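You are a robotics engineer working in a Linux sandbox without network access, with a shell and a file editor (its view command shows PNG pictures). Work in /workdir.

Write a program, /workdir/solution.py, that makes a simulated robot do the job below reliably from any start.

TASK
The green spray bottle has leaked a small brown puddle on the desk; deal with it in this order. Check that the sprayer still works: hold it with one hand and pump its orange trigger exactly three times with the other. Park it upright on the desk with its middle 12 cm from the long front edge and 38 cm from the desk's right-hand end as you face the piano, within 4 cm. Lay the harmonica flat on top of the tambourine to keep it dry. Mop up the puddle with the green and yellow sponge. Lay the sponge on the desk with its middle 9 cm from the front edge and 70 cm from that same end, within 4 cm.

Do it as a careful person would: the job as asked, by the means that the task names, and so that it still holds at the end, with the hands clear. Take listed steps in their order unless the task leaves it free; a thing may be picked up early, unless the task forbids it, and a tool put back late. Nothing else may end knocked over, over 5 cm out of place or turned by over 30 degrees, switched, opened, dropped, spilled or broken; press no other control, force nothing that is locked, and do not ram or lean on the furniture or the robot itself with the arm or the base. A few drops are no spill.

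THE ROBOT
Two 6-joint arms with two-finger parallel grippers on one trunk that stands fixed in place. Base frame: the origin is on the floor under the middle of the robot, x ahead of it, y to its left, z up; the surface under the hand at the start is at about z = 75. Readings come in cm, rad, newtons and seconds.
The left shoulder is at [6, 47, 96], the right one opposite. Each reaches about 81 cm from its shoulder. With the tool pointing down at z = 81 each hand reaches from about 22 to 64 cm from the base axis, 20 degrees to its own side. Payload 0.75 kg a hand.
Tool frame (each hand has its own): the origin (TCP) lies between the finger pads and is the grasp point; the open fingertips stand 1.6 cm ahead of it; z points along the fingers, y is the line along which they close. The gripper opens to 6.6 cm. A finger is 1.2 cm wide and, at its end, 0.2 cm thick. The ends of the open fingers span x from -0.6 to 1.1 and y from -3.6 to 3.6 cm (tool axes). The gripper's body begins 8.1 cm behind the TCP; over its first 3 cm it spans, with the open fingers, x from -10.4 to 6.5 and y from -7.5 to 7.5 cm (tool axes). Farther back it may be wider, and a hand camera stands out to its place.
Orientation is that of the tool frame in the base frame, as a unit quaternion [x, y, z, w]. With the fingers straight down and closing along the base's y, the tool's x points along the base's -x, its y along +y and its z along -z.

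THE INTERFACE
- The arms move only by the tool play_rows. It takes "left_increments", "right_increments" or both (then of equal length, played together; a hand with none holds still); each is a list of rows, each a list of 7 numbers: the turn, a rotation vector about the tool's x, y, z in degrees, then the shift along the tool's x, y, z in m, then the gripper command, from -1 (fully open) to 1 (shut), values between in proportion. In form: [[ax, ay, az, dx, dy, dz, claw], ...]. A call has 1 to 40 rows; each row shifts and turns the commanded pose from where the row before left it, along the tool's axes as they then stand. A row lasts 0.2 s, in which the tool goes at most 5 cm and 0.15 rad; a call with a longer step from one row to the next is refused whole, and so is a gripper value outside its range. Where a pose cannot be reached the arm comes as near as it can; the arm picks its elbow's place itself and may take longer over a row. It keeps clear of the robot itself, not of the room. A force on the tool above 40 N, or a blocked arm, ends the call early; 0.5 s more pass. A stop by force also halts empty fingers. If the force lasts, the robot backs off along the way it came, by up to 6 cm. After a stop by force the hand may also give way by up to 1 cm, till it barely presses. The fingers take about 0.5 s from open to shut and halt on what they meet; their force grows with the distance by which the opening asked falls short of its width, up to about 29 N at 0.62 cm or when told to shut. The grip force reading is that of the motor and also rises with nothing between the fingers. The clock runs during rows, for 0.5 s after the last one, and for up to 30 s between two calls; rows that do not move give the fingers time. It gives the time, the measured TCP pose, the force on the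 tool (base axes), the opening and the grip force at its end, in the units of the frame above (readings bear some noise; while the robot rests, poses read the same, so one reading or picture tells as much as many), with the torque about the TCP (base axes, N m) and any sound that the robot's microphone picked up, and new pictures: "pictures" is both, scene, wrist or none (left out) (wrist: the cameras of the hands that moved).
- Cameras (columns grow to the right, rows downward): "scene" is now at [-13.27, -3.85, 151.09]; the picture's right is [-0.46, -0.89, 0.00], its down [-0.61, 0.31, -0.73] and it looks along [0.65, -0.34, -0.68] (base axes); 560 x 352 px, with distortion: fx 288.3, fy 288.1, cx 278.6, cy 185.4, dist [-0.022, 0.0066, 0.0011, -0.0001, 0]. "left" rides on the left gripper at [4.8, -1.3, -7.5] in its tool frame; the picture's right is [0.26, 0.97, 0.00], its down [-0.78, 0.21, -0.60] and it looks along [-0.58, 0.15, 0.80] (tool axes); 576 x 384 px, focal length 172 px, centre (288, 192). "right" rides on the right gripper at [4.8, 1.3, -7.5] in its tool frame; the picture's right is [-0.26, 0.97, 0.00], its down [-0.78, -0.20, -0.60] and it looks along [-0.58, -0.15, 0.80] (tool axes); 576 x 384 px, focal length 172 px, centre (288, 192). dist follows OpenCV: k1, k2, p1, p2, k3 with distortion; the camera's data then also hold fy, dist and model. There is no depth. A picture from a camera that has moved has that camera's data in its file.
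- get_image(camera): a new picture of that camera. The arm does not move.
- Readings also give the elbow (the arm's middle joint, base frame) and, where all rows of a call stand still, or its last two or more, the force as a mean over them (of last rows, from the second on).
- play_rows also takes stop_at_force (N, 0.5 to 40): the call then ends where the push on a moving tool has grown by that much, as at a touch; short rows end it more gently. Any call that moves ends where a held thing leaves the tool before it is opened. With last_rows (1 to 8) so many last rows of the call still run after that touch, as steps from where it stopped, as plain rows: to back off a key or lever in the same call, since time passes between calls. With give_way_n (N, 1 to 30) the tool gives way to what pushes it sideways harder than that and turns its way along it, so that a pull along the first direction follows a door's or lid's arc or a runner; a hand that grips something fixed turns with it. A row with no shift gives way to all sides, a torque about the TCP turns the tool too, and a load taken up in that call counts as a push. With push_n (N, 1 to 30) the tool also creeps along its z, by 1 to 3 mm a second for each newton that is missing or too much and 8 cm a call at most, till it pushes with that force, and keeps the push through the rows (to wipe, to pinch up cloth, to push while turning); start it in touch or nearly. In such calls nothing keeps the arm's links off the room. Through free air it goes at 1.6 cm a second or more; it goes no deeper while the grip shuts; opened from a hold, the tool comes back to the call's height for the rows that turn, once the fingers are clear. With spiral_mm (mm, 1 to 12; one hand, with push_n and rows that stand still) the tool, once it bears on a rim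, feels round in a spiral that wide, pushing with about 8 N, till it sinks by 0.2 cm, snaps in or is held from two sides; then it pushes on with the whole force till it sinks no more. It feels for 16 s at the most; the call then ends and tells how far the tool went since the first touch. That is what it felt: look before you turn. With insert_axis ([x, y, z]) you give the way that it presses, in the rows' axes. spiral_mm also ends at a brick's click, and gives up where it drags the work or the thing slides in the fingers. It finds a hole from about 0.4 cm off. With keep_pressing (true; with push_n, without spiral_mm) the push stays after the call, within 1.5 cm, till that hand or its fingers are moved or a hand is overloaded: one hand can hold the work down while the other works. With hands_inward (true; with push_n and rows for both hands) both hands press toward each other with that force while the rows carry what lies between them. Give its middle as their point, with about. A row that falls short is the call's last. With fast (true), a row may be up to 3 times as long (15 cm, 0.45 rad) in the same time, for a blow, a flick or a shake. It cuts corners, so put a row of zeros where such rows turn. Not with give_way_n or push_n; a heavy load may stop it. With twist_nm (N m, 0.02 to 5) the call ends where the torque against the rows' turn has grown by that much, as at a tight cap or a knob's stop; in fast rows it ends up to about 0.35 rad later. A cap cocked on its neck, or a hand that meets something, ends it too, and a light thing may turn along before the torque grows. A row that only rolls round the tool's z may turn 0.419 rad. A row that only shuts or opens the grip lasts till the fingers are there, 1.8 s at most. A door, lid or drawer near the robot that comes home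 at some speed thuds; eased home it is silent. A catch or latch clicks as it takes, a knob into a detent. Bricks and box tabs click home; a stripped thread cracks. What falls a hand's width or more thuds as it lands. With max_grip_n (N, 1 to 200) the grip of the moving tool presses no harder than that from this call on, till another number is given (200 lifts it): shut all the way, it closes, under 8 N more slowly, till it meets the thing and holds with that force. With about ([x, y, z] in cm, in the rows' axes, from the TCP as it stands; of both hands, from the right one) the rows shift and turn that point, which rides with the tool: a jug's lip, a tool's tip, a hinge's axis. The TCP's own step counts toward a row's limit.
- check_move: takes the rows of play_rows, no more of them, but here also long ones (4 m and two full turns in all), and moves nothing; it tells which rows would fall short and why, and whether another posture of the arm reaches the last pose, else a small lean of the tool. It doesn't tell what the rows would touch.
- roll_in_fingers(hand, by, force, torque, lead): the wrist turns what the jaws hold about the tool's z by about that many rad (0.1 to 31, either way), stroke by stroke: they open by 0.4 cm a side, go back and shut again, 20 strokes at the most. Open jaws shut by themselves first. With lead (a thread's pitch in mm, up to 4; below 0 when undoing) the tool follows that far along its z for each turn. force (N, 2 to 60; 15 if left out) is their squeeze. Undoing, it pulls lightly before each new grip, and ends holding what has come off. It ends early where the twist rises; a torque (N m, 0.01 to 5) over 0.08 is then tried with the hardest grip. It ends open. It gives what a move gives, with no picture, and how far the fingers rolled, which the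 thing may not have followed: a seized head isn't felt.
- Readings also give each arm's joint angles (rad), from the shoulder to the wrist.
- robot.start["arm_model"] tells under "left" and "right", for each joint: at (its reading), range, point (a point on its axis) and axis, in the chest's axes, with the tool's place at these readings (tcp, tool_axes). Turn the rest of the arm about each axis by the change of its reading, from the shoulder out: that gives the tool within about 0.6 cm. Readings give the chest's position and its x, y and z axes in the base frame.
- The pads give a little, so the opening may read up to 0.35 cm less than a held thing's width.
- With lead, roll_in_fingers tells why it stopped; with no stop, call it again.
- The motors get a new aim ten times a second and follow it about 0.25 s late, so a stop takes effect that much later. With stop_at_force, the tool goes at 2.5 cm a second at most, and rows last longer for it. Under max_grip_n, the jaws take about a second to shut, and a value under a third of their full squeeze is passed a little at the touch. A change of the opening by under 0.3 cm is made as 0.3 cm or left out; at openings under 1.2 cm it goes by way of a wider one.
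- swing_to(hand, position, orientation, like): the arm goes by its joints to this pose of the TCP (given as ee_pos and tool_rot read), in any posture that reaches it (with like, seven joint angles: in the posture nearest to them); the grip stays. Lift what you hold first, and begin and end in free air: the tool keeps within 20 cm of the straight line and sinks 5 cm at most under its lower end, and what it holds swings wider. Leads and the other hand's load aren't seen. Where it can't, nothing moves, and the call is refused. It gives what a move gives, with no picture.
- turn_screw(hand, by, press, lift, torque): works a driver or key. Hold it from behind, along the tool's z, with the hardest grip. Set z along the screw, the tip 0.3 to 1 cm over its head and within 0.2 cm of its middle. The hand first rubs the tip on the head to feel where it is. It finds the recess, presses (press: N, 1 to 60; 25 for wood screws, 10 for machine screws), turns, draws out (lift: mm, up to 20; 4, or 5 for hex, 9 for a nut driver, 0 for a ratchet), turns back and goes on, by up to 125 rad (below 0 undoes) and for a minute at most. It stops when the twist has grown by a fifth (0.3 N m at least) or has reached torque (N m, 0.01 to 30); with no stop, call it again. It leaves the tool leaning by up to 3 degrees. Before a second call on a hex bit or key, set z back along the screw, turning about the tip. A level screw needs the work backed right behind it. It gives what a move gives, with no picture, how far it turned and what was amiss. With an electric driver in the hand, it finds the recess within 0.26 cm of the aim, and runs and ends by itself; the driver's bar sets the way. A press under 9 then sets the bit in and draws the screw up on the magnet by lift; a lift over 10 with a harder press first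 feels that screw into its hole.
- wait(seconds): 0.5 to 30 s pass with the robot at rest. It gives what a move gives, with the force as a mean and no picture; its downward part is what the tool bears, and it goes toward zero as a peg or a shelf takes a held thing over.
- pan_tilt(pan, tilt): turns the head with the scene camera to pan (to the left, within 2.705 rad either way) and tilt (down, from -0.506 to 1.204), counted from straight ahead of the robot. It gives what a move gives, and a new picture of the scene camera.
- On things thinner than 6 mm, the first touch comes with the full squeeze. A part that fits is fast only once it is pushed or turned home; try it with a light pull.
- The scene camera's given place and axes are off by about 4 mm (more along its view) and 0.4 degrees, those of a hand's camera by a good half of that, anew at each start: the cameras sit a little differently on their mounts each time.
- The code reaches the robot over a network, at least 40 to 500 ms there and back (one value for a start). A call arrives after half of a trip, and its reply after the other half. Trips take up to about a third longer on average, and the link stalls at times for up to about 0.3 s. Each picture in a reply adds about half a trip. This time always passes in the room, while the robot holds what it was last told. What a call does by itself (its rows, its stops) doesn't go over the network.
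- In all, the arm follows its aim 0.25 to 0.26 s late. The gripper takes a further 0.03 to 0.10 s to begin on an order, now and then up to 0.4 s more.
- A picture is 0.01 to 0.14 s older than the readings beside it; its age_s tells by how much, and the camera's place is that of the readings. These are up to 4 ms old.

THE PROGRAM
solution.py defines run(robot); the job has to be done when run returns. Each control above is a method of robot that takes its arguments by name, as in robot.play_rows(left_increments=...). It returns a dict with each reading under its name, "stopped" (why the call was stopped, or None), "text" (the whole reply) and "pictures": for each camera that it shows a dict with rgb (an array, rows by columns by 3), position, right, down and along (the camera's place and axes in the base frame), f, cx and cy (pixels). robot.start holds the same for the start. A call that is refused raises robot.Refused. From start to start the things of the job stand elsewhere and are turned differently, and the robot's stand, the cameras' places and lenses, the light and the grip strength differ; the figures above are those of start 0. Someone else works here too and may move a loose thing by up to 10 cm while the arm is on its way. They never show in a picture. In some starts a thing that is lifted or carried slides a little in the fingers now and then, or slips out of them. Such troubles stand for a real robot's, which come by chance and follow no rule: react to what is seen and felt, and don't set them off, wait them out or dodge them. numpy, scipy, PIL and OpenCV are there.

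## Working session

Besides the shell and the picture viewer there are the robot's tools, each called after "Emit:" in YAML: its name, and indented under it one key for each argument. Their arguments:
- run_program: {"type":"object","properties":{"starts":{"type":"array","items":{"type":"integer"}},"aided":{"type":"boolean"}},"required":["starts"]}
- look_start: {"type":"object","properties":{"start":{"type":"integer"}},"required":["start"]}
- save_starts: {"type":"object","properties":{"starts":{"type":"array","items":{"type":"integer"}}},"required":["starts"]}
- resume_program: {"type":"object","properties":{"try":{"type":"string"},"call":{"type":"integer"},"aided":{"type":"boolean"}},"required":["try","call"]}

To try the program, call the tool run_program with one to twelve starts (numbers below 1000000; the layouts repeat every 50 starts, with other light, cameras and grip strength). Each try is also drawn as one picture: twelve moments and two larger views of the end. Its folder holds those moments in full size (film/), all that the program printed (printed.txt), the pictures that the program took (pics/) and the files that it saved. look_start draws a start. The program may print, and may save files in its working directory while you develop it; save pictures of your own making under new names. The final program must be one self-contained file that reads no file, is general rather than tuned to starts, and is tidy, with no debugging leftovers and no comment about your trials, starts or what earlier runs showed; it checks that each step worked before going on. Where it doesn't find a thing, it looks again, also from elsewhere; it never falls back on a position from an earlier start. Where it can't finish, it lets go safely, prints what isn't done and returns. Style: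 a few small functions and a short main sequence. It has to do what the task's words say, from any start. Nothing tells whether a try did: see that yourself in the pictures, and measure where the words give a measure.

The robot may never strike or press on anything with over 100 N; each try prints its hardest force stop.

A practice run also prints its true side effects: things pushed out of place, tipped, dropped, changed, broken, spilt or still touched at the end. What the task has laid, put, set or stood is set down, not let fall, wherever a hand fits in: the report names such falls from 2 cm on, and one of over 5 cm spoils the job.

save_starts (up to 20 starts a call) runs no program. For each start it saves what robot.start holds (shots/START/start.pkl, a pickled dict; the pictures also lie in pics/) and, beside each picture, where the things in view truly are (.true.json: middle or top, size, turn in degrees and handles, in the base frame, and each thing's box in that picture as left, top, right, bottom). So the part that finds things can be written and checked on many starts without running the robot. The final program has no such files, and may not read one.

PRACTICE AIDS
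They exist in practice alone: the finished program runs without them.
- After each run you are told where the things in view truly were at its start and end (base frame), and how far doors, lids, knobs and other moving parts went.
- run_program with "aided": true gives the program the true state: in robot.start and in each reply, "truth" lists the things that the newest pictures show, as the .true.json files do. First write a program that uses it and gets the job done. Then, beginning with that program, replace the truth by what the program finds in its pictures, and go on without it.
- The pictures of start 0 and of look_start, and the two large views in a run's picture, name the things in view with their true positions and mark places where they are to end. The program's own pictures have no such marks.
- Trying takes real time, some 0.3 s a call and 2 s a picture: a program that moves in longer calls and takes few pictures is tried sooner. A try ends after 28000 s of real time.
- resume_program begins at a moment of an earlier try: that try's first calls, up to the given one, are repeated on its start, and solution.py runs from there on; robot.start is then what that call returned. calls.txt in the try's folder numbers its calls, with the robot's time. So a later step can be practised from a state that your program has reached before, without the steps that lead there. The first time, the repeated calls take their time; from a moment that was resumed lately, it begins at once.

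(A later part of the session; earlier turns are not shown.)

```bash
cd /workdir && wc -l src/*.py && cat src/a_see.py
```

```text
  396 src/a_see.py
  436 src/b_arm.py
  198 src/c_job.py
 1030 total
"""Test the sprayer, park it, lay the harmonica on the tambourine, mop up the puddle, lay the sponge down.

Lengths are in cm and in the base frame. A pose is a pair (position, rotation matrix).
"""
from collections import namedtuple
from contextlib import suppress
from itertools import compress, repeat

import cv2
import numpy as np
from scipy import ndimage
from scipy.spatial import cKDTree
from scipy.spatial.transform import Rotation

DESK = 75.0
OPENING = 6.6
UP = np.array([0.0, 0.0, 1.0])


class Trouble(Exception):
    """Something is not as it should be; the step is begun anew."""


def require(condition, complaint):
    if not condition:
        raise Trouble(complaint)


# ---------------------------------------------------------------- geometry

def turn(degrees):
    return Rotation.from_rotvec(np.array(degrees, float), degrees=True).as_matrix()


def yawed(degrees):
    return turn(UP * degrees)


def heading(pose):
    return np.degrees(np.arctan2(pose[1][1, 0], pose[1][0, 0]))


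def chain(a, b):
    return a[0] + a[1] @ b[0], a[1] @ b[1]


def inverse(pose):
    return -pose[1].T @ pose[0], pose[1].T


def placed(points, pose):
    return pose[0] + points @ pose[1].T


def shifted(pose, by):
    return pose[0] + by, pose[1]


def on_desk(xy, yaw=0.0, height=0.0):
    return np.array([xy[0], xy[1], DESK + height]), yawed(yaw)


def apart(a, b):
    return np.linalg.norm(np.asarray(a)[..., :2] - np.asarray(b)[..., :2], axis=-1)


def grid(xs, ys, step, height=0.0):
    x, y = np.meshgrid(np.arange(*xs, step), np.arange(*ys, step), indexing="ij")
    return np.stack([x, y, np.full(x.shape, DESK + height)], -1)


LEVEL, DOWN = turn([0, 90, 0]), turn([0, 180, 0])


# ---------------------------------------------------------------- the things

# Parts are convex and of one colour; the first part of a framed shape is what lies round it. A search begins at
# patches of the colour, height and size of mark. It has found the shape if it matches with a quality above least.
Shape = namedtuple("Shape", "name parts mark least framed", defaults=[False])
# Grips are poses of the tool in the thing's frame; widths is the range of the opening that holds it. The fingers come
# down with the given opening, by entry farther out than the grip, and then slide in. It may sink in them by slide.
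Thing = namedtuple("Thing", "shape grips widths lift opening entry slide", defaults=[OPENING, 0.0, 1.3])


def rings(*levels):
    angles = np.linspace(0, 2 * np.pi, 20, endpoint=False)
    return np.array([(a * np.cos(t), b * np.sin(t), z) for a, b, z in levels for t in angles])


def slab(half_width, *profile):
    return np.array([(x, y, z) for x, z in profile for y in (-half_width, half_width)])


def block(half_length, half_width, low, high):
    return slab(half_width, *[(x, z) for x in (-half_length, half_length) for z in (low, high)])


def vertices(shape):
    return np.vstack([points for _, points in shape.parts])


def grips(point, leans, inset=0.0):
    """Grips from above that close across a thing, leaning along it; a leaning hand takes it nearer to that end."""
    return [(np.add(point, [inset * np.sign(lean), 0, 0]), turn([0, lean, 0]) @ yawed(flip) @ DOWN)
            for lean in sorted({*leans, *np.negative(leans)}) for flip in (0, 180)]


def corner_grips(half_length, half_width, height, depth):
    """Grips across each corner of a block, with the fingers' ends going depth into it along the corner's middle."""
    finger = slab(0, (-0.6, 1.6), (1.1, 1.6), (-0.6, -0.5), (1.1, -0.5))
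    corners = [(np.array([x * half_length, y * half_width, 0]), yawed(np.degrees(np.arctan2(-y, -x))))
               for x in (-1, 1) for y in (-1, 1)]
    return [chain(corner, (point + [depth - max(finger @ rot[0]), 0, 0], rot))
            for corner in corners for point, rot in grips((0, 0, height), (0, 15, 30)) if rot[0, 2] > -0.3]


NECK = rings((1.37, 1.37, 14.5), (1.37, 1.37, 16.5))
COLLAR = rings((1.63, 1.63, 16.5), (1.63, 1.63, 18.5))
TRIGGER_AND_NOZZLE = [slab(0.5, (3.55, 20.1), (4.33, 20.1), (4.76, 17.3), (3.9, 17.3)),
                      slab(0.5, (3.9, 17.3), (4.76, 17.3), (4.22, 15.5), (3.72, 15.5)),
                      slab(0.8, (4.75, 20.7), (6.1, 20.7), (6.1, 22.0), (4.75, 22.0))]
BOTTLE = Thing(Shape("spray bottle", [
    ("leaf", rings((3.5, 2.3, 0), (3.9, 2.6, 1), (3.9, 2.6, 8.8), (1.4, 1.4, 14.5))),
    ("leaf", NECK),
    *[("orange", part) for part in (COLLAR, *TRIGGER_AND_NOZZLE)],
    ("white", slab(1.2, (-1.5, 19.7), (-2.9, 21.3), (-2.4, 22.2), (-1.7, 22.5), (4.7, 22.5), (4.7, 20.1))),
    ("white", slab(1.2, (-3.6, 18.8), (-1.5, 19.7), (-2.6, 21.9))),
], ("leaf", 6.0, 5.0), 0.25), grips((0.3, 0, 20.7), (0, 15, 30, 45, 60)), (1.8, 2.8), 3.5, slide=2.6)
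SPRAYER = Shape("sprayer", [
    ("green", NECK),
    *[("warm", part) for part in (COLLAR, *TRIGGER_AND_NOZZLE)],
    ("warm", slab(1.1, (4.75, 20.1), (-1.45, 19.65))),
    ("warm", slab(1.1, (-3.6, 18.75), (-1.45, 19.65))),
], None, 0.5)
# The sponge is as wide as the open hand, so it is taken by a corner.
SPONGE = Thing(Shape("sponge", [
    ("yellow", np.vstack([block(4.75, 2.75, 0.1, 2.4), block(4.25, 3.25, 0.1, 2.4)])),
    ("moss", np.vstack([block(4.72, 2.7, 2.4, 3.1), block(4.2, 3.22, 2.4, 3.1)])),
], ("moss", 3.0, 5.0), 0.6), corner_grips(4.75, 3.25, 2.6, 2.9), (0.15, 3.0), 4.0, entry=1.1)
HARMONICA = Thing(Shape("harmonica", [
    ("desk", block(6.6, 3.3, 0, 1.6)),
    ("any", block(5.1, 1.4, 0, 1.8)),
    ("metal", block(5.0, 1.3, 1.8, 2.1)),
], ("metal", 1.8, 3.0), 0.72, True), grips((0, 0, 2.1), (0, 15, 25, 35), 2.0), (2.3, 3.3), 9.0, opening=4.8)
# On its edge, the harmonica's sides mirror the desk, and only the rims of its covers show.
ON_EDGE = Thing(Shape("harmonica on its edge", [
    ("plain", block(6.0, 2.0, 2.5, 2.6)),
    *[("glint", block(4.6, 0.3, 2.7, 2.8) + [0, y, 0]) for y in (-0.7, 0.7)],
], ("glint", 2.8, 3.0), 0.5, True), grips((0, 0, 2.9), (0, 15, 25), 2.0), (1.5, 2.3), 2.0, opening=4.8)
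DRUM_HEIGHT = 4.8
TAMBOURINE = Shape("tambourine", [
    ("dull", rings((12, 12, DRUM_HEIGHT - 0.1))),
    ("skin", rings((9.7, 9.7, DRUM_HEIGHT))),
], ("skin", DRUM_HEIGHT, 14.0), 0.5, True)


# ---------------------------------------------------------------- seeing

WOOD = np.array([120.0, 88.0, 52.0])    # pictures are balanced so that the desk has this colour
WEIGHT = {"orange": 3.0, "glint": 3.0, "desk": 0.7, "green": 0.4, "any": 0.0}
GRAIN = (22, 66), (-58, 50), 0.4


def ramp(x, zero, one):
    return np.clip((x - zero) / (one - zero), 0, 1)


def colour_scores(rgb):
    """How well each pixel suits each colour, from -1 to 1; 0 where a dark finger may hide it."""
    red, green, blue = np.log(rgb).transpose(2, 0, 1)
    warm, cool, light = red - green, blue - green, rgb.max(axis=2)
    dark = ramp(light, 70, 50) * ramp(warm, -0.25, -0.1) * ramp(cool, -0.65, -0.45)
    verdant = ramp(warm, 0.05, -0.15) * ramp(cool, 0.0, -0.2) * ramp(light, 15, 30)
    pale = ramp(warm, 0.24, 0.18) * ramp(warm, -0.2, -0.05) * ramp(cool, -0.46, -0.36)
    skin = pale * ramp(light, 90, 130)
    reddish = ramp(rgb @ [1, -1.6, 0.6], -1, 4) * ramp(light, 225, 205)    # glare pales the desk, but leaves it this
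    desk = reddish * ramp(cool, -1.25, -1.05) * ramp(light, 35, 55)
    glint = ramp(cv2.morphologyEx(blue, cv2.MORPH_TOPHAT, np.ones((9, 9))), 0.1, 0.35) * ramp(light, 70, 100)
    suits = {
        "wood": ramp(warm, 0.17, 0.25) * ramp(cool, -0.33, -0.43) * ramp(cool, -1.25, -1.05) * ramp(light, 35, 55),
        "desk": desk,
        "plain": desk * (1 - glint),
        "glint": glint,
        "leaf": verdant * (0.5 + 0.5 * ramp(cool, -0.6, -0.75)),
        "moss": verdant * ramp(cool, -0.95, -0.75),
        "green": verdant,
        "warm": ramp(warm, 0.13, 0.23),
        "orange": ramp(warm, 0.24, 0.32) * ramp(cool - 0.35 * ramp(light, 170, 210), -0.85, -1.15),
        "yellow": ramp(warm, 0.3, 0.24) * ramp(warm, -0.2, -0.05) * ramp(cool, -0.35, -0.48),
        "white": pale * ramp(light, 80, 110) * (0.5 + 0.5 * ramp(cool, -0.31, -0.22)),
        "metal": pale * ramp(light, 50, 80) * (1 - reddish * (1 - glint)),
        "skin": skin,
        "dull": 1 - skin,
        "any": 0.5,
    }
    return {colour: ((2 * suit - 1) * (1 - dark)).astype(np.float32) for colour, suit in suits.items()}


class View:
    """A picture with its camera."""

    def __init__(self, picture, gain=None):
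        self.camera = picture
        self.origin = np.array(picture["position"], float)
        self.axes = np.array([picture["right"], picture["down"], picture["along"]], float)
        rgb = cv2.GaussianBlur(np.asarray(picture["rgb"], np.float32), (0, 0), 0.6) + 1
        if gain is None:
            desk = self.sample(rgb, grid((26, 46), (-40, 30), 0.5)).reshape(-1, 3)
            gain = WOOD / np.median(desk[desk[:, 0] > 1.6 * desk[:, 2]], axis=0)
        self.gain, self.rgb = gain, (rgb * gain).astype(np.float32)
        self.scores = colour_scores(self.rgb)

    def project(self, points):
        x, y, z = np.moveaxis((points - self.origin) @ self.axes.T, -1, 0)
        x, y = x / np.maximum(z, 0.5), y / np.maximum(z, 0.5)
        lens = self.camera
        if "dist" in lens:
            k1, k2, p1, p2, k3 = lens["dist"]
            r = np.minimum(x * x + y * y, 4)
            radial = 1 + r * (k1 + r * (k2 + r * k3))
            x, y = (x * radial + 2 * p1 * x * y + p2 * (r + 2 * x * x),
                    y * radial + 2 * p2 * x * y + p1 * (r + 2 * y * y))
        return np.stack([lens["f"] * x + lens["cx"], lens.get("fy", lens["f"]) * y + lens["cy"]], -1) - 0.5

    def sample(self, image, points):
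        return cv2.remap(image, self.project(points).astype(np.float32), None, cv2.INTER_LINEAR)

    def bare(self, points):
        return self.sample(self.scores["wood"], points) > 0

    def overlook(self, points, colour):
        """Take nothing within the outline of these points to be of that colour."""
        mask = np.zeros(self.rgb.shape[:2], np.uint8)
        cv2.fillConvexPoly(mask, cv2.convexHull(self.project(points).astype(np.int32)), 1)
        self.scores[colour][cv2.dilate(mask, np.ones((7, 7))) > 0] = -1


def matcher(view, shape, near, margin):
    """A function that draws the shape at a pose close to near, and gives its pixels' summed score and their area."""
    corners, colours = vertices(shape), [colour for colour, _ in shape.parts]
    cuts = np.cumsum([len(points) for _, points in shape.parts])[:-1]
    middles = np.array([points.mean(axis=0) for _, points in shape.parts])
    reach = view.project(placed(corners, near)[:, None] + block(margin, margin, -margin, margin)).reshape(-1, 2)
    low = np.clip(reach.min(axis=0), 0, view.rgb.shape[1::-1])
    size = np.clip(reach.max(axis=0), 0, view.rgb.shape[1::-1]) - low + 1
    zoom = np.clip(260 / size.max(), 0.7, 5)
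    width, height = (size * zoom + 1).astype(int).tolist()
    names = sorted(set(colours))
    layers = [cv2.warpAffine(view.scores[name], np.column_stack([np.eye(2), -low]) * zoom, (width, height))
              for name in names]
    weights = np.array([WEIGHT.get(name, 1.0) for name in names]) / zoom ** 2

    def match(pose):
        outlines = np.split(((view.project(placed(corners, pose)) - low) * zoom * 16).astype(np.int32), cuts)
        canvas = np.zeros((height, width), np.uint8)
        for k in np.argsort(-np.linalg.norm(placed(middles, pose) - view.origin, axis=1)):
            cv2.fillConvexPoly(canvas, cv2.convexHull(outlines[k]), names.index(colours[k]) + 1, shift=4)
        masks = [cv2.compare(canvas, k + 1, cv2.CMP_EQ) for k in range(len(names))]
        areas = weights * [cv2.countNonZero(mask) for mask in masks]
        return areas @ [cv2.mean(layer, mask)[0] for layer, mask in zip(layers, masks)], areas.sum() + 1
    return match


def minimise(cost, size, rounds):
    """An evolution strategy; the unknowns are scaled to be about one."""
    random = np.random.default_rng(0)
    mean, spread = np.zeros(size), np.eye(size)
    for _ in range(rounds):
        tries = random.multivariate_normal(mean, spread, 36)
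        best = tries[np.argsort([cost(t) for t in tries])[:9]]
        spread = 0.55 * spread + 0.45 * (best - mean).T @ (best - mean) / len(best)
        mean = best.mean(axis=0)
    return mean


def fit(view, shape, guess, doubt, rounds=25):
    """Refine a pose that is uncertain by doubt (cm along x, y, z, degrees about them); gives it with its quality."""
    doubt = np.array(doubt, float)
    free = np.flatnonzero(doubt)
    match = matcher(view, shape, guess, 1 + 1.5 * doubt[:3].max())
    pivot = guess[1] @ vertices(shape).mean(axis=0)
    area = match(guess)[1]

    def pose_of(x):
        change = np.zeros(6)
        change[free] = x * doubt[free]
        rot = turn(change[3:])
        return guess[0] + change[:3] + pivot - rot @ pivot, rot @ guess[1]

    def cost(x):
        score, covered = match(pose_of(x))
        return 0.002 * x @ x - score / (covered if shape.framed else area)
    pose = pose_of(minimise(cost, len(free), rounds))
    return pose, np.divide(*match(pose))


def best_fit(view, shape, spots, height=0.0):
    """The best upright pose of a shape, in any turn, near any of the spots; with its quality."""
    def best_of(guesses):
        return max((fit(view, shape, guess, (1, 1, 0, 0, 0, 15), 6) for guess in guesses), key=lambda f: f[1])[0]
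    rough = []
    for spot in spots:
        match = matcher(view, shape, on_desk(spot, 0, height), 5)
        rough.append(max((np.divide(*match(on_desk(spot, yaw, height))), yaw, *spot[:2]) for yaw in range(0, 360, 20)))
    spot = best_of(on_desk(xy, yaw, height) for _, yaw, *xy in sorted(rough)[-8:])[0]
    pose = best_of(on_desk(spot, yaw, height) for yaw in range(0, 360, 24))
    return fit(view, shape, pose, (0.7, 0.7, 0, 0, 0, 8), 14)


def search(view, shape):
    """The best pose of a shape anywhere on the near part of the desk, with its quality."""
    colour, height, size = shape.mark
    spots = grid((14, 62 + size), (-48, 48), 0.5, height)
    score = ndimage.uniform_filter(view.sample(view.scores[colour], spots), int(2 * size))
    score -= 0.5 * ndimage.uniform_filter(score, int(6 * size))
    score -= 9 * ndimage.maximum_filter(view.sample(view.rgb[..., 0], spots) == 0, 25)    # at the picture's border
    score -= 9 * (apart(spots, view.origin) > 1.4 * (view.origin[2] - DESK))    # seen from too low
    peaks = sorted(np.argwhere(score == ndimage.maximum_filter(score, 11)), key=lambda peak: -score[tuple(peak)])
    return best_fit(view, shape, [spots[i, j] for i, j in peaks[:25]])


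def border(view, lines, least, blur):
    """The first point on lines over the desk (steps of 0.25 cm, line by line) where its colour ends, or None."""
    shade = ndimage.uniform_filter(view.sample(np.log(view.rgb), lines), (blur, 8, 1))
    change = np.median(np.abs(shade[8:] - shade[:-8]).max(axis=-1), axis=1)
    steps = np.flatnonzero(change > least)
    return lines[steps[0] + 9, 0] if len(steps) else None


def stains(view, spots):
    """Which of the spots (a grid of 0.25 cm) lie in a patch that is darker and browner than the desk around it."""
    red, _, blue = view.sample(np.log(view.rgb), spots).transpose(2, 0, 1)
    bare = view.bare(spots)

    def excess(shade):
        coarse = np.where(bare, shade, np.median(shade[bare]))[::4, ::4].astype(np.float32)
        usual = cv2.resize(ndimage.median_filter(coarse, 17), shade.shape[::-1])
        return cv2.GaussianBlur(shade - usual, (0, 0), 1)
    return ndimage.binary_opening(bare & (excess(red - blue) > 0.11) & (excess(blue) < -0.18), np.ones((3, 3)))


def grain(view, blur):
    """The desk's wood grain seen from above, and where it shows."""
    spots, step = grid(*GRAIN), GRAIN[2]
    shows = cv2.erode((view.sample(view.scores["wood"], spots) > 0.5).astype(np.float32), np.ones((3, 3)))
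    shade = sum(view.sample(np.log(view.rgb[..., 1]), spots + [0, dy, 0]) for dy in (-step / 3, 0, step / 3)) / 3
    fine, coarse = (cv2.GaussianBlur(shade * shows, (0, 0), s) / (cv2.GaussianBlur(shows, (0, 0), s) + 1e-3)
                    for s in (blur, 4 * blur))
    return (np.clip(fine - coarse, -0.1, 0.1) * shows).astype(np.float32), shows


def register(view, scene, pivot):
    """The shift, and the turn about pivot, that lay a hand camera's wood grain on the head camera's; and how well."""
    spots = grid(*GRAIN)
    close = np.linalg.norm(spots - view.origin, axis=-1) < 2.2 * (view.origin[2] - DESK)
    error = np.zeros(6)
    for blur, doubt in ((2.5, [0.7, 0.7, 0.5, 3, 3, 3]), (1.0, [0.4, 0.4, 0.3, 1, 1, 1])):
        (wanted, shown), (seen, shows) = grain(scene, blur), grain(view, blur)
        use = close & (shows > 0)
        if use.sum() < 500:
            return error[:3], np.eye(3), 0.0
        rays, seen = spots[use][::2] - view.origin, seen[use][::2]

        def agreement(change):
            rot = turn(change[3:])
            origin, turned = pivot + change[:3] + rot @ (view.origin - pivot), rays @ rot.T
            hits = origin + turned * (DESK - origin[2]) / turned[:, 2:]
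            cells = ((hits - spots[0, 0])[None, :, 1::-1] / GRAIN[2]).astype(np.float32)
            there, weight = (cv2.remap(image, cells, None, cv2.INTER_LINEAR)[0] for image in (wanted, shown))
            return there @ seen / np.sqrt((there @ there) * (weight * seen @ seen) + 1e-6)

        def cost(x):
            change = error + x * doubt
            return 0.003 * np.sum((change / [1, 1, 0.6, 4, 4, 4]) ** 2) - agreement(change)
        error = error + minimise(cost, 6, 22) * doubt
    return error[:3], turn(error[3:]), agreement(error)


def lens_error(view, tool):
    """How far a hand camera lies from its given place (tool axes), by the open fingertips; and how clear they are."""
    window = np.stack(np.meshgrid(*[np.arange(-28, 28.1, 0.25)] * 2), -1)
    patch = window[64:-64, 64:-64]
    across, aside, clarity = 0.05 * np.eye(3), np.zeros(3), 1.0
    for side in (-1, 1):
        corner = np.array([0.85, 3.3 * side, 1.6])
        tip, end, ridge = view.project(placed(corner + [[0, 0, 0], [-1, 0, 0], [0.25, 0.75 * side, -1]], tool))
        light = cv2.remap(view.rgb.max(axis=2), (tip + window).astype(np.float32), None, cv2.INTER_LINEAR)
        wedge = (patch @ np.linalg.inv([end - tip, ridge - tip]) >= 0).all(axis=-1)
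        template = ((np.linalg.norm(patch, axis=-1) < 12) * (2.0 * wedge - 1)).astype(np.float32)
        _, score, _, cell = cv2.minMaxLoc(cv2.matchTemplate(ramp(light, 90, 55), template, cv2.TM_CCORR))
        pixel = tip + np.array(cell) / 4 - 15.5 - [view.camera["cx"], view.camera["cy"]]
        ray = tool[1].T @ view.axes.T @ [*pixel, view.camera["f"]]
        off_ray = np.eye(3) - np.outer(ray, ray) / (ray @ ray)
        across, aside = across + off_ray, aside + off_ray @ (corner - tool[1].T @ (view.origin - tool[0]))
        clarity = min(clarity, score / (template > 0).sum())
    return np.linalg.solve(across, aside), clarity
```

```bash
cd /workdir && cat src/b_arm.py
```

```text
# ---------------------------------------------------------------- the arms

UPPER_ARM, FOREARM, HAND = 30.59, 30.0, 20.0
SAG = 0.7    # how far the tool hangs below its aim
CLEAR_HEIGHT = DESK + 30
TRUNK = np.vstack([grid((6.5, 19), (-60, 60), 1.5, height) for height in (2.5, 4.6, 6.7, 8.8)]).reshape(-1, 3)
# Balls (x, y, z and radius, in the tool's frame) that cover a hand: the open fingers; the marker, camera and body.
FINGER_BALLS = [(0, 4.4, -3, 1.0), (0, -4.4, -3, 1.0), (0, 5.0, -6, 1.6), (0, -5.0, -6, 1.6)]
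HAND_BALLS = np.array(FINGER_BALLS + [(-9.2, 0, -9.4, 1.5), (-9.2, 0, -11.5, 1.5), (4.8, 0, -9, 2.3),
                                      (0, 5.3, -10, 2.3), (0, -5.3, -10, 2.3), (0, 0, -14, 3.5)])


class Link:
    """The robot, with its newest readings and the number of clicks that it has heard."""

    def __init__(self, robot):
        self.robot, self.start, self.readings, self.clicks = robot, robot.start, dict(robot.start), 0

    def call(self, control, **arguments):
        try:
            reply = getattr(self.robot, control)(**arguments)
        except self.robot.Refused as refusal:
            raise Trouble(f"the robot refused a move: {refusal}")
        self.readings.update(reply)
        self.clicks += str(reply.get("heard")).count("click")
        return reply


class Arm:
    """One arm. Its poses are corrected to what the head camera sees; only aim is kept as the motors read it.

    Its joints are: azimuth, rise of the upper arm, rise of the forearm, and the wrist's roll, pitch and roll.
    """

    def __init__(self, link, side, rest):
        self.link, self.side, self.rest = link, side, rest
        self.shoulder = np.add(link.start["chest position"], link.start["arm_model"][side]["point"][1])
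        self.gain = View(link.start["pictures"][side]).gain
        self.offset, self.twist = np.zeros(3), np.zeros(3)
        self.lens, self.clarity = np.zeros(3), 0.8
        self.aim, self.claw, self.load = self.reading(), -1.0, None
        self.adrift = False    # after a stop, aim is only a guess at what the motors were last told
        self.bound_for, self.blocked = rest, []

    def reading(self):
        return (np.array(self.link.readings[self.side + "_ee_pos"], float),
                Rotation.from_quat(self.link.readings[self.side + "_tool_rot"]).as_matrix())

    def width(self):
        return self.link.readings[self.side + "_width"]

    def pose(self):
        return self.corrected(self.reading(), 1)

    def corrected(self, pose, way):
        """A read pose as it truly is (way 1), or the reverse (way -1)."""
        return pose[0] + way * self.offset, self.links(self.joints(pose) + way * np.r_[0, 0, 0, self.twist])[2][1]

    def joints(self, pose):
        wrist = pose[0] - HAND * pose[1][:, 2] - self.shoulder
        span = min(np.linalg.norm(wrist), UPPER_ARM + FOREARM - 0.01)
        azimuth, rise = np.arctan2(wrist[1], wrist[0]), np.arctan2(wrist[2], np.hypot(*wrist[:2]))
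        upper = rise + np.arccos((UPPER_ARM ** 2 + span ** 2 - FOREARM ** 2) / (2 * UPPER_ARM * span))
        lower = rise - np.arccos((FOREARM ** 2 + span ** 2 - UPPER_ARM ** 2) / (2 * FOREARM * span))
        forearm = Rotation.from_euler("ZY", [azimuth, -lower]).as_matrix()
        return np.r_[azimuth, upper, lower, Rotation.from_matrix(forearm.T @ pose[1] @ LEVEL.T).as_euler("XYX")]

    def links(self, joints):
        """The elbow, the wrist and the tool's pose."""
        upper, lower = Rotation.from_euler("ZY", [[joints[0], -joints[1]], [joints[0], -joints[2]]]).as_matrix()
        elbow = self.shoulder + UPPER_ARM * upper[:, 0]
        wrist = elbow + FOREARM * lower[:, 0]
        rot = lower @ Rotation.from_euler("XYX", joints[3:]).as_matrix() @ LEVEL
        return elbow, wrist, (wrist + HAND * rot[:, 2], rot)

    def slack(self, pose, clouds):
        """The room in cm that a pose leaves to the sure obstacles and the arm's limits, and to the likely obstacles."""
        joints = self.joints(pose)
        elbow, wrist, _ = self.links(joints)
        limits = min(joints[1] - 0.2, 2.9 - abs(joints[3]), 2.9 - abs(joints[5]), 2.1 - joints[4], joints[4] - 0.3)
        centres = np.vstack([placed(HAND_BALLS[:, :3], pose), np.linspace(elbow, wrist, 9)])
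        radii = np.r_[HAND_BALLS[:, 3], [4] * 9] + 0.7
        sure, likely = (np.minimum(cloud.query(centres)[0], centres[:, 2] - DESK) - radii for cloud in clouds)
        if any(np.linalg.norm(wrist - spot) < 4 for spot in self.blocked):
            sure[0] = min(sure[0], -0.9)
        return min(*sure, 58 - np.linalg.norm(wrist - self.shoulder), 20 * limits), min(likely[len(FINGER_BALLS):])

    def play(self, poses, claws=None):
        """Lead the aim through the poses, a row each. Gives False if something stopped it."""
        rows = []
        for pose, claw in zip(poses, [self.claw] * len(poses) if claws is None else claws):
            step = chain(inverse(self.aim), pose)
            rows.append(np.r_[Rotation.from_matrix(step[1]).as_rotvec(degrees=True), step[0] / 100, claw].tolist())
            self.aim, self.claw = pose, claw
        for first in range(0, len(rows), 40):
            reply = self.link.call("play_rows", **{self.side + "_increments": rows[first:first + 40]})
            if reply["stopped"] or "out of reach" in reply["text"]:
                self.aim, self.adrift = self.reading(), True
                return False
        return True

    def check(self, free=True):
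        """The load must still be held and the arm free; if it was held back, later plans avoid where it was to go."""
        if self.load:
            require(self.holds(), f"the {self.load.thing.shape.name} is not in the hand")
        if not free:
            self.blocked.append(placed(-HAND * UP, self.bound_for))
        require(free, f"the {self.side} arm was held back")

    def line(self, aim, pace):
        """Poses on a straight line to aim, easing in and out; the joints choose which way round the tool turns."""
        start, end = self.joints(self.aim), self.joints(aim)
        shares = easing(max(np.linalg.norm(aim[0] - self.aim[0]) / pace, np.abs(end - start).sum() / 0.09))
        return [(self.aim[0] + s * (aim[0] - self.aim[0]), self.links(start + s * (end - start))[2][1])
                for s in shares[:-1]] + [aim]

    def move(self, goal):
        self.check(self.play(self.line(self.corrected(goal, -1), 2.0)))

    def nudge(self, by):
        return self.play(self.line(shifted(self.aim, by), 1.0))

    def travel(self, goal):
        """Go up clear of the things on the desk, across, and down to goal."""
        start, end = self.joints(self.aim), self.joints(self.corrected(goal, -1))
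        stops, poses = [start, self.raised(start), self.raised(end), end], []
        for a, b in zip(stops, stops[1:]):
            count = int(np.ceil(np.abs(b - a) @ [18, 7, 12, 7.5, 7.5, 7.5]))
            poses += [self.links(a + (b - a) * (k + 1) / count)[2] for k in range(count)]
        self.check(self.play(poses))

    def raised(self, joints):
        while self.links(joints)[2][0][2] < CLEAR_HEIGHT and joints[2] < 1.0:
            joints = joints + [0, 0.02, 0.02, 0, 0, 0]
        return joints

    def retire(self):
        """Go to the place of rest, wide open."""
        self.bound_for = self.rest
        if np.linalg.norm(self.pose()[0] - self.rest[0]) > 5:
            if self.pose()[0][2] < CLEAR_HEIGHT:
                self.nudge(UP * 6)
            self.claw = -1.0
            self.travel(self.rest)
        if self.adrift:
            self.aim, self.adrift = self.corrected(self.rest, -1), False
            self.link.call("swing_to", hand=self.side, position=self.aim[0].tolist(),
                           orientation=Rotation.from_matrix(self.aim[1]).as_quat().tolist(),
                           like=list(self.link.readings[self.side + "_joint angles"]))

    def approach(self, goal, within):
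        """Shift the aim till the soft joints have brought the tool this near to goal. Gives False if held back."""
        gain = np.ones(3)
        for _ in range(9):
            now = self.pose()
            miss, swivel = now[1].T @ (goal[0] - now[0]), goal[1] @ now[1].T
            if np.all(np.abs(miss) < within) and Rotation.from_matrix(swivel).magnitude() < 0.035:
                break
            miss *= np.abs(miss) > 0.7 * np.array(within)
            aim = self.aim[0] + now[1] @ (gain * miss), swivel @ self.aim[1]
            if np.linalg.norm(self.aim[0] - self.reading()[0]) > 4.5 or not self.play(self.line(aim, 1.5)):
                return False
            stuck = np.abs(now[1].T @ (self.pose()[0] - now[0])) < 0.3 * np.abs(miss)
            gain = np.where(stuck & (np.abs(miss) < 0.6), np.minimum(1.6 * gain, 2.5), 1)
        return True

    def settle(self, goal, within=0.3):
        self.check(self.approach(goal, within))

    def lower(self, target):
        """Step down to target, or till something holds the tool up; gives how far above target it ended."""
        moving = False
        for _ in range(20):
            miss, height = target - self.pose()[0], self.reading()[0][2]
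            if miss[2] > -0.15:
                break
            step = np.clip(miss * [0.6, 0.6, 1], -0.8, 0.8)
            free = self.nudge(step)
            followed = self.reading()[0][2] - height < 0.3 * step[2]
            if not free or not followed and self.reading()[0][2] - self.aim[0][2] > (1.0 if moving else 2.2):
                break
            moving = moving or followed
        return self.pose()[0][2] - target[2]

    def relax(self, press=0.0):
        """Put the aim where the joints hold the tool as it is, or by press lower."""
        self.nudge(self.reading()[0] + UP * (SAG - press) - self.aim[0])

    def jaws(self, width):
        claw = 1 - 2 * width / OPENING
        if not self.play([self.aim] * 7, [*np.linspace(self.claw, claw, 5)[1:], claw, claw, claw]):
            self.play([self.aim] * 4)

    def holds(self):
        return bool(self.load) and self.load.thing.widths[0] < self.width() < self.load.thing.widths[1]

    def look(self, scene=None):
        """The hand camera's view. Given the head camera's scene, the arm's errors are first measured against it."""
        view = View(self.link.call("get_image", camera=self.side)["pictures"][self.side], self.gain)
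        read = self.reading()
        if self.width() > OPENING - 0.1:
            lens, clarity = lens_error(view, read)
            if clarity > self.clarity and np.linalg.norm(lens) < 0.7:
                self.lens, self.clarity = lens, clarity
        mount = chain(inverse(read), (view.origin + read[1] @ self.lens, view.axes.T))

        def place_camera():
            view.origin, axes = chain(self.pose(), mount)
            view.axes = axes.T
        place_camera()
        if scene:
            now, joints = self.pose(), self.joints(read)
            shift, rot, agreement = register(view, scene, now[0])
            if agreement > 0.7:
                forearm = self.links(joints * [1, 1, 1, 0, 0, 0])[2][1] @ LEVEL.T
                wrist = Rotation.from_matrix(forearm.T @ rot @ now[1] @ LEVEL.T).as_euler("XYX")
                self.offset, self.twist = self.offset + shift, (wrist - joints[3:] + np.pi) % (2 * np.pi) - np.pi
                place_camera()
        return view


def easing(rows):
    """The shares of a way, one for each of at least so many rows, that begin and end slowly."""
    count = int(rows) + 1
    return 0.5 - 0.5 * np.cos(np.pi * np.arange(1, count + 1) / count)


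# ---------------------------------------------------------------- planning

Plan = namedtuple("Plan", "merit slack grip goal")
Load = namedtuple("Load", "thing grip origin")


def route(arm, grip, start, goal, lift):
    """A function from the share of the way to the pose of a thing that is carried upright, turning as the wrist can."""
    rolled = np.degrees((arm.joints(chain(goal, grip)) - arm.joints(chain(start, grip))) @ [1, 0, 0, 0, 0, -1])
    swing = (heading(goal) - heading(start) - rolled + 180) % 360 - 180 + rolled
    return (lambda share: on_desk(start[0] + share * (goal[0] - start[0]), heading(start) + share * swing, lift)), swing


def plan(arm, thing, start, goals, clouds, prospects=None):
    """The grip and the goal that leave most room; an upright hand, a high camera and a short turn are preferred.

    Prospects are the merits of what can follow from each goal.
    """
    plans = [Plan(-np.inf, -np.inf, None, None)]
    for grip in thing.grips:
        taking = arm.slack(chain(start, grip), clouds)
        for goal, prospect in zip(goals if taking[0] > -2 else [], prospects or repeat(0)):
            way, swing = route(arm, grip, start, goal, thing.lift)
            poses = [way(share) for share in (0, 0.25, 0.5, 0.75, 1)] + [goal]
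            sure, likely = np.transpose([taking] + [arm.slack(chain(pose, grip), clouds) for pose in poses])
            room = np.interp([sure.min(), likely[0], likely[1:-1].min(), likely[-1]], [-9, 0.5, 3, 8], [-9, 0.5, 2, 3])
            merit = room @ [2, 0.8, 0.4, 0.8] - 4 * grip[1][2, 2] + 1.5 * grip[1][2, 0] - abs(swing) / 200
            plans.append(Plan(merit + prospect - 4 * (sure.min() < -0.5), sure.min(), grip, goal))
    return max(plans, key=lambda way: way.merit)


def turns(spot, height=0.0):
    return [on_desk(spot, yaw, height) for yaw in range(0, 360, 15)]


# ---------------------------------------------------------------- finding, taking and laying things

class Workplace:
    """The robot at the desk, and what it knows of it."""

    def __init__(self, robot):
        self.link = Link(robot)
        self.left = Arm(self.link, "left", (np.array([33.0, 36, 108]), yawed(-90) @ DOWN))
        self.right = Arm(self.link, "right", (np.array([33.0, -40, 108]), yawed(90) @ DOWN))
        self.scene = self.corner = self.bottle = self.drum = self.puddle = self.wet = self.lost = None
        self.rubs = 0

    def look(self):
        """A new picture of the head camera, and the bottle's place in it."""
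        self.scene = View(self.link.call("pan_tilt", pan=-0.2, tilt=0.95)["pictures"]["scene"])
        pose, quality = search(self.scene, BOTTLE.shape)
        self.bottle = pose if quality > BOTTLE.shape.least else self.bottle

    def survey(self):
        """Take the hands out of the way and look over the desk."""
        self.right.retire()
        self.left.retire()
        self.look()

    def views(self):
        """The head camera's view and then, for what that does not show, views of the free hands from other places."""
        yield self.scene
        for arm, sign in ((self.left, 1), (self.right, -1)):
            if not arm.load:
                yield arm.look(self.scene)
                arm.travel((np.array([34.0, 10 * sign, 107]), yawed(-30 * sign) @ DOWN))
                view = arm.look(self.scene)
                arm.travel(arm.rest)
                yield view

    def find(self, shape):
        """Where the head camera shows a shape, or else where two of the hands' views agree on it."""
        sightings = []
        for view in self.views():
            if self.bottle and shape is HARMONICA.shape:
                view.overlook(placed(vertices(BOTTLE.shape), self.bottle), "metal")
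            pose, quality = search(view, shape)
            if quality > shape.least:
                if view is self.scene or any(apart(pose[0], spot) < 3 for spot in sightings):
                    return pose
                sightings.append(pose[0])
        raise Trouble(f"the {shape.name} is not to be seen")

    def near(self):
        """A fine grid over the part of the desk that lies before the robot."""
        return grid((self.corner[0] + 3, 54), (-40, 40), 0.25)

    def obstacles(self, thing, pose):
        """Two clouds of points: the known things, with the unknown ones taken to be low, and to be tall and wide."""
        spots = grid((24, 70), (-60, 60), 1.0)
        others, drum = apart(spots, pose[0]) > 8, apart(spots, self.drum[0]) < 11.3
        sponge = others & ndimage.binary_opening(self.scene.sample(self.scene.scores["moss"], spots + UP * 3) > 0)
        told = self.scene.bare(spots) | drum | ndimage.binary_dilation(sponge, iterations=4)
        unknown = ndimage.binary_opening(others & ~told)
        known = [TRUNK, spots[drum] + UP * DRUM_HEIGHT, spots[sponge] + UP * 3]
        if self.bottle and thing is not BOTTLE:
            known += [placed(vertices(BOTTLE.shape), self.bottle) + margin for margin in block(0.8, 0.8, -3, 0.8)]
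        return [cKDTree(np.vstack(known + [spots[feet] + UP * z for z in np.arange(2.5, top, 2.5)]))
                for feet, top in ((unknown, 8), (ndimage.binary_dilation(unknown, iterations=4), 16))]

    def grasp(self, arm, thing, pose, grip):
        """Close in on a thing by the hand's own camera and take hold of it."""
        along = np.cross(grip[1][:, 1], UP)
        entry = shifted(grip, thing.entry * np.sign(along @ grip[0]) * along)
        arm.bound_for = chain(pose, grip)
        arm.travel(shifted(chain(pose, entry), UP * 8))
        seen = pose
        for scene, height, doubt in ((self.scene, 4.5, 1.0), (None, 3.3, 0.4), (None, 3.3, 0.2)):
            seen, quality = fit(arm.look(scene), thing.shape, seen, (doubt, doubt, 0, 0, 0, 6 * doubt))
            require(quality > thing.shape.least - 0.2 and apart(seen[0], pose[0]) < 3,
                    f"the {thing.shape.name} has moved")
            if arm.width() > thing.opening + 0.5:
                arm.jaws(thing.opening)
            arm.settle(shifted(chain(seen, entry), UP * height), np.maximum(doubt, (0.4, 0.25, 0.6)))
        arm.check(arm.lower(chain(seen, entry)[0]) < 0.7)
        if thing.entry:
            arm.settle(chain(seen, grip), 0.25)
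        arm.jaws(0.0)
        arm.load = Load(thing, grip, seen)
        arm.check()

    def free_spots(self):
        """Places on the desk before the robot that are bare and dry."""
        spots, near = grid((10, 23), (53, 80), 3.0).reshape(-1, 3) + self.corner, self.near()
        footprint, wet = rings((6.5, 6.5, 0), (3.5, 3.5, 0), (1, 1, 0))[None], near[stains(self.scene, near)]
        return [spot for spot in spots if self.scene.bare(spot + footprint).all() and not any(apart(wet, spot) < 6.5)]

    def hand_on(self, arm, thing, pose, goals):
        """Move a thing that the arm cannot bring as it lies to a free place from where it can, if there is one."""
        obstacles = self.obstacles(thing, pose)
        fits = np.array([[arm.slack(chain(goal, grip), obstacles)[0] > 0 for goal in goals] for grip in thing.grips])
        fitting = thing._replace(grips=list(compress(thing.grips, fits.any(axis=1))))
        stops = [stop for spot in self.free_spots() for stop in turns(spot)[::2]]
        onward = [plan(arm, fitting, stop, list(compress(goals, fits.any(axis=0))), obstacles) for stop in stops]
        stops = list(compress(stops, [way.slack > 0.5 for way in onward]))
        prospects = [way.merit for way in onward if way.slack > 0.5]
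        helper, way = self.better_arm(thing, pose, stops, prospects)
        if way.slack > -1:
            self.grasp(helper, thing, pose, way.grip)
            carry(helper, way.goal)
            set_down(helper, way.goal)
            self.survey()

    def better_arm(self, thing, pose, goals, prospects=None):
        """The arm that is better placed to take a thing to one of the goals, with its plan."""
        obstacles = self.obstacles(thing, pose)
        return max(((arm, plan(arm, thing, pose, goals, obstacles, prospects)) for arm in (self.left, self.right)),
                   key=lambda choice: choice[1].merit)

    def prepare(self, arm, thing, goals):
        """Where a thing is, in the hand or on the desk, and the plan for taking it to one of the goals."""
        pose, options = (held(arm), [arm.load.grip]) if arm.load else (self.find(thing.shape), thing.grips)
        return pose, plan(arm, thing._replace(grips=options), pose, goals, self.obstacles(thing, pose))

    def bring(self, arm, thing, goals):
        """Pick a thing up unless the arm holds it, and carry it over whichever of the goals suits; gives that goal."""
        pose, way = self.prepare(arm, thing, goals)
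        if way.slack < -0.5 and not arm.load:
            self.hand_on(arm, thing, pose, goals)
            pose, way = self.prepare(arm, thing, goals)
        require(way.slack > -2, f"the {thing.shape.name} cannot be carried there")
        if not arm.load:
            self.grasp(arm, thing, pose, way.grip)
        carry(arm, way.goal)
        return way.goal

    def let_go(self):
        """Put what is still held back where it came from, or else straight down, and open both hands."""
        for arm in (self.left, self.right):
            with suppress(Trouble):
                if arm.holds():
                    carry(arm, arm.load.origin)
                    set_down(arm, arm.load.origin)
            with suppress(Trouble):
                if arm.holds():
                    arm.lower(chain(on_desk(held(arm)[0], heading(held(arm))), arm.load.grip)[0])
                if arm.load:
                    self.lost = held(arm)[0]
                    release(arm)


def held(arm):
    return chain(arm.pose(), inverse(arm.load.grip))


def carry(arm, goal):
    """Lift the load and take it, slowly and upright, over goal."""
    grip = arm.load.grip
    way, swing = route(arm, grip, held(arm), goal, arm.load.thing.lift)
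    arm.settle(chain(way(0), grip), 0.5)
    arm.bound_for = chain(goal, grip)
    shares = easing(max(apart(way(0)[0], goal[0]) / 1.2, abs(swing) / 4))
    arm.check(arm.play([arm.corrected(chain(shifted(way(share), UP * SAG), grip), -1) for share in shares]))
    arm.settle(chain(way(1), grip), 0.5)


def release(arm):
    arm.relax()
    arm.jaws(arm.load.thing.opening)
    arm.load = None
    arm.nudge(UP * 6)


def set_down(arm, goal):
    """Lower the load till it bears, which is sooner if it has slid in the fingers, and let go of it."""
    arm.check(arm.lower(chain(goal, arm.load.grip)[0] - UP * 0.8) < 1.3 + arm.load.thing.slide)
    release(arm)
```

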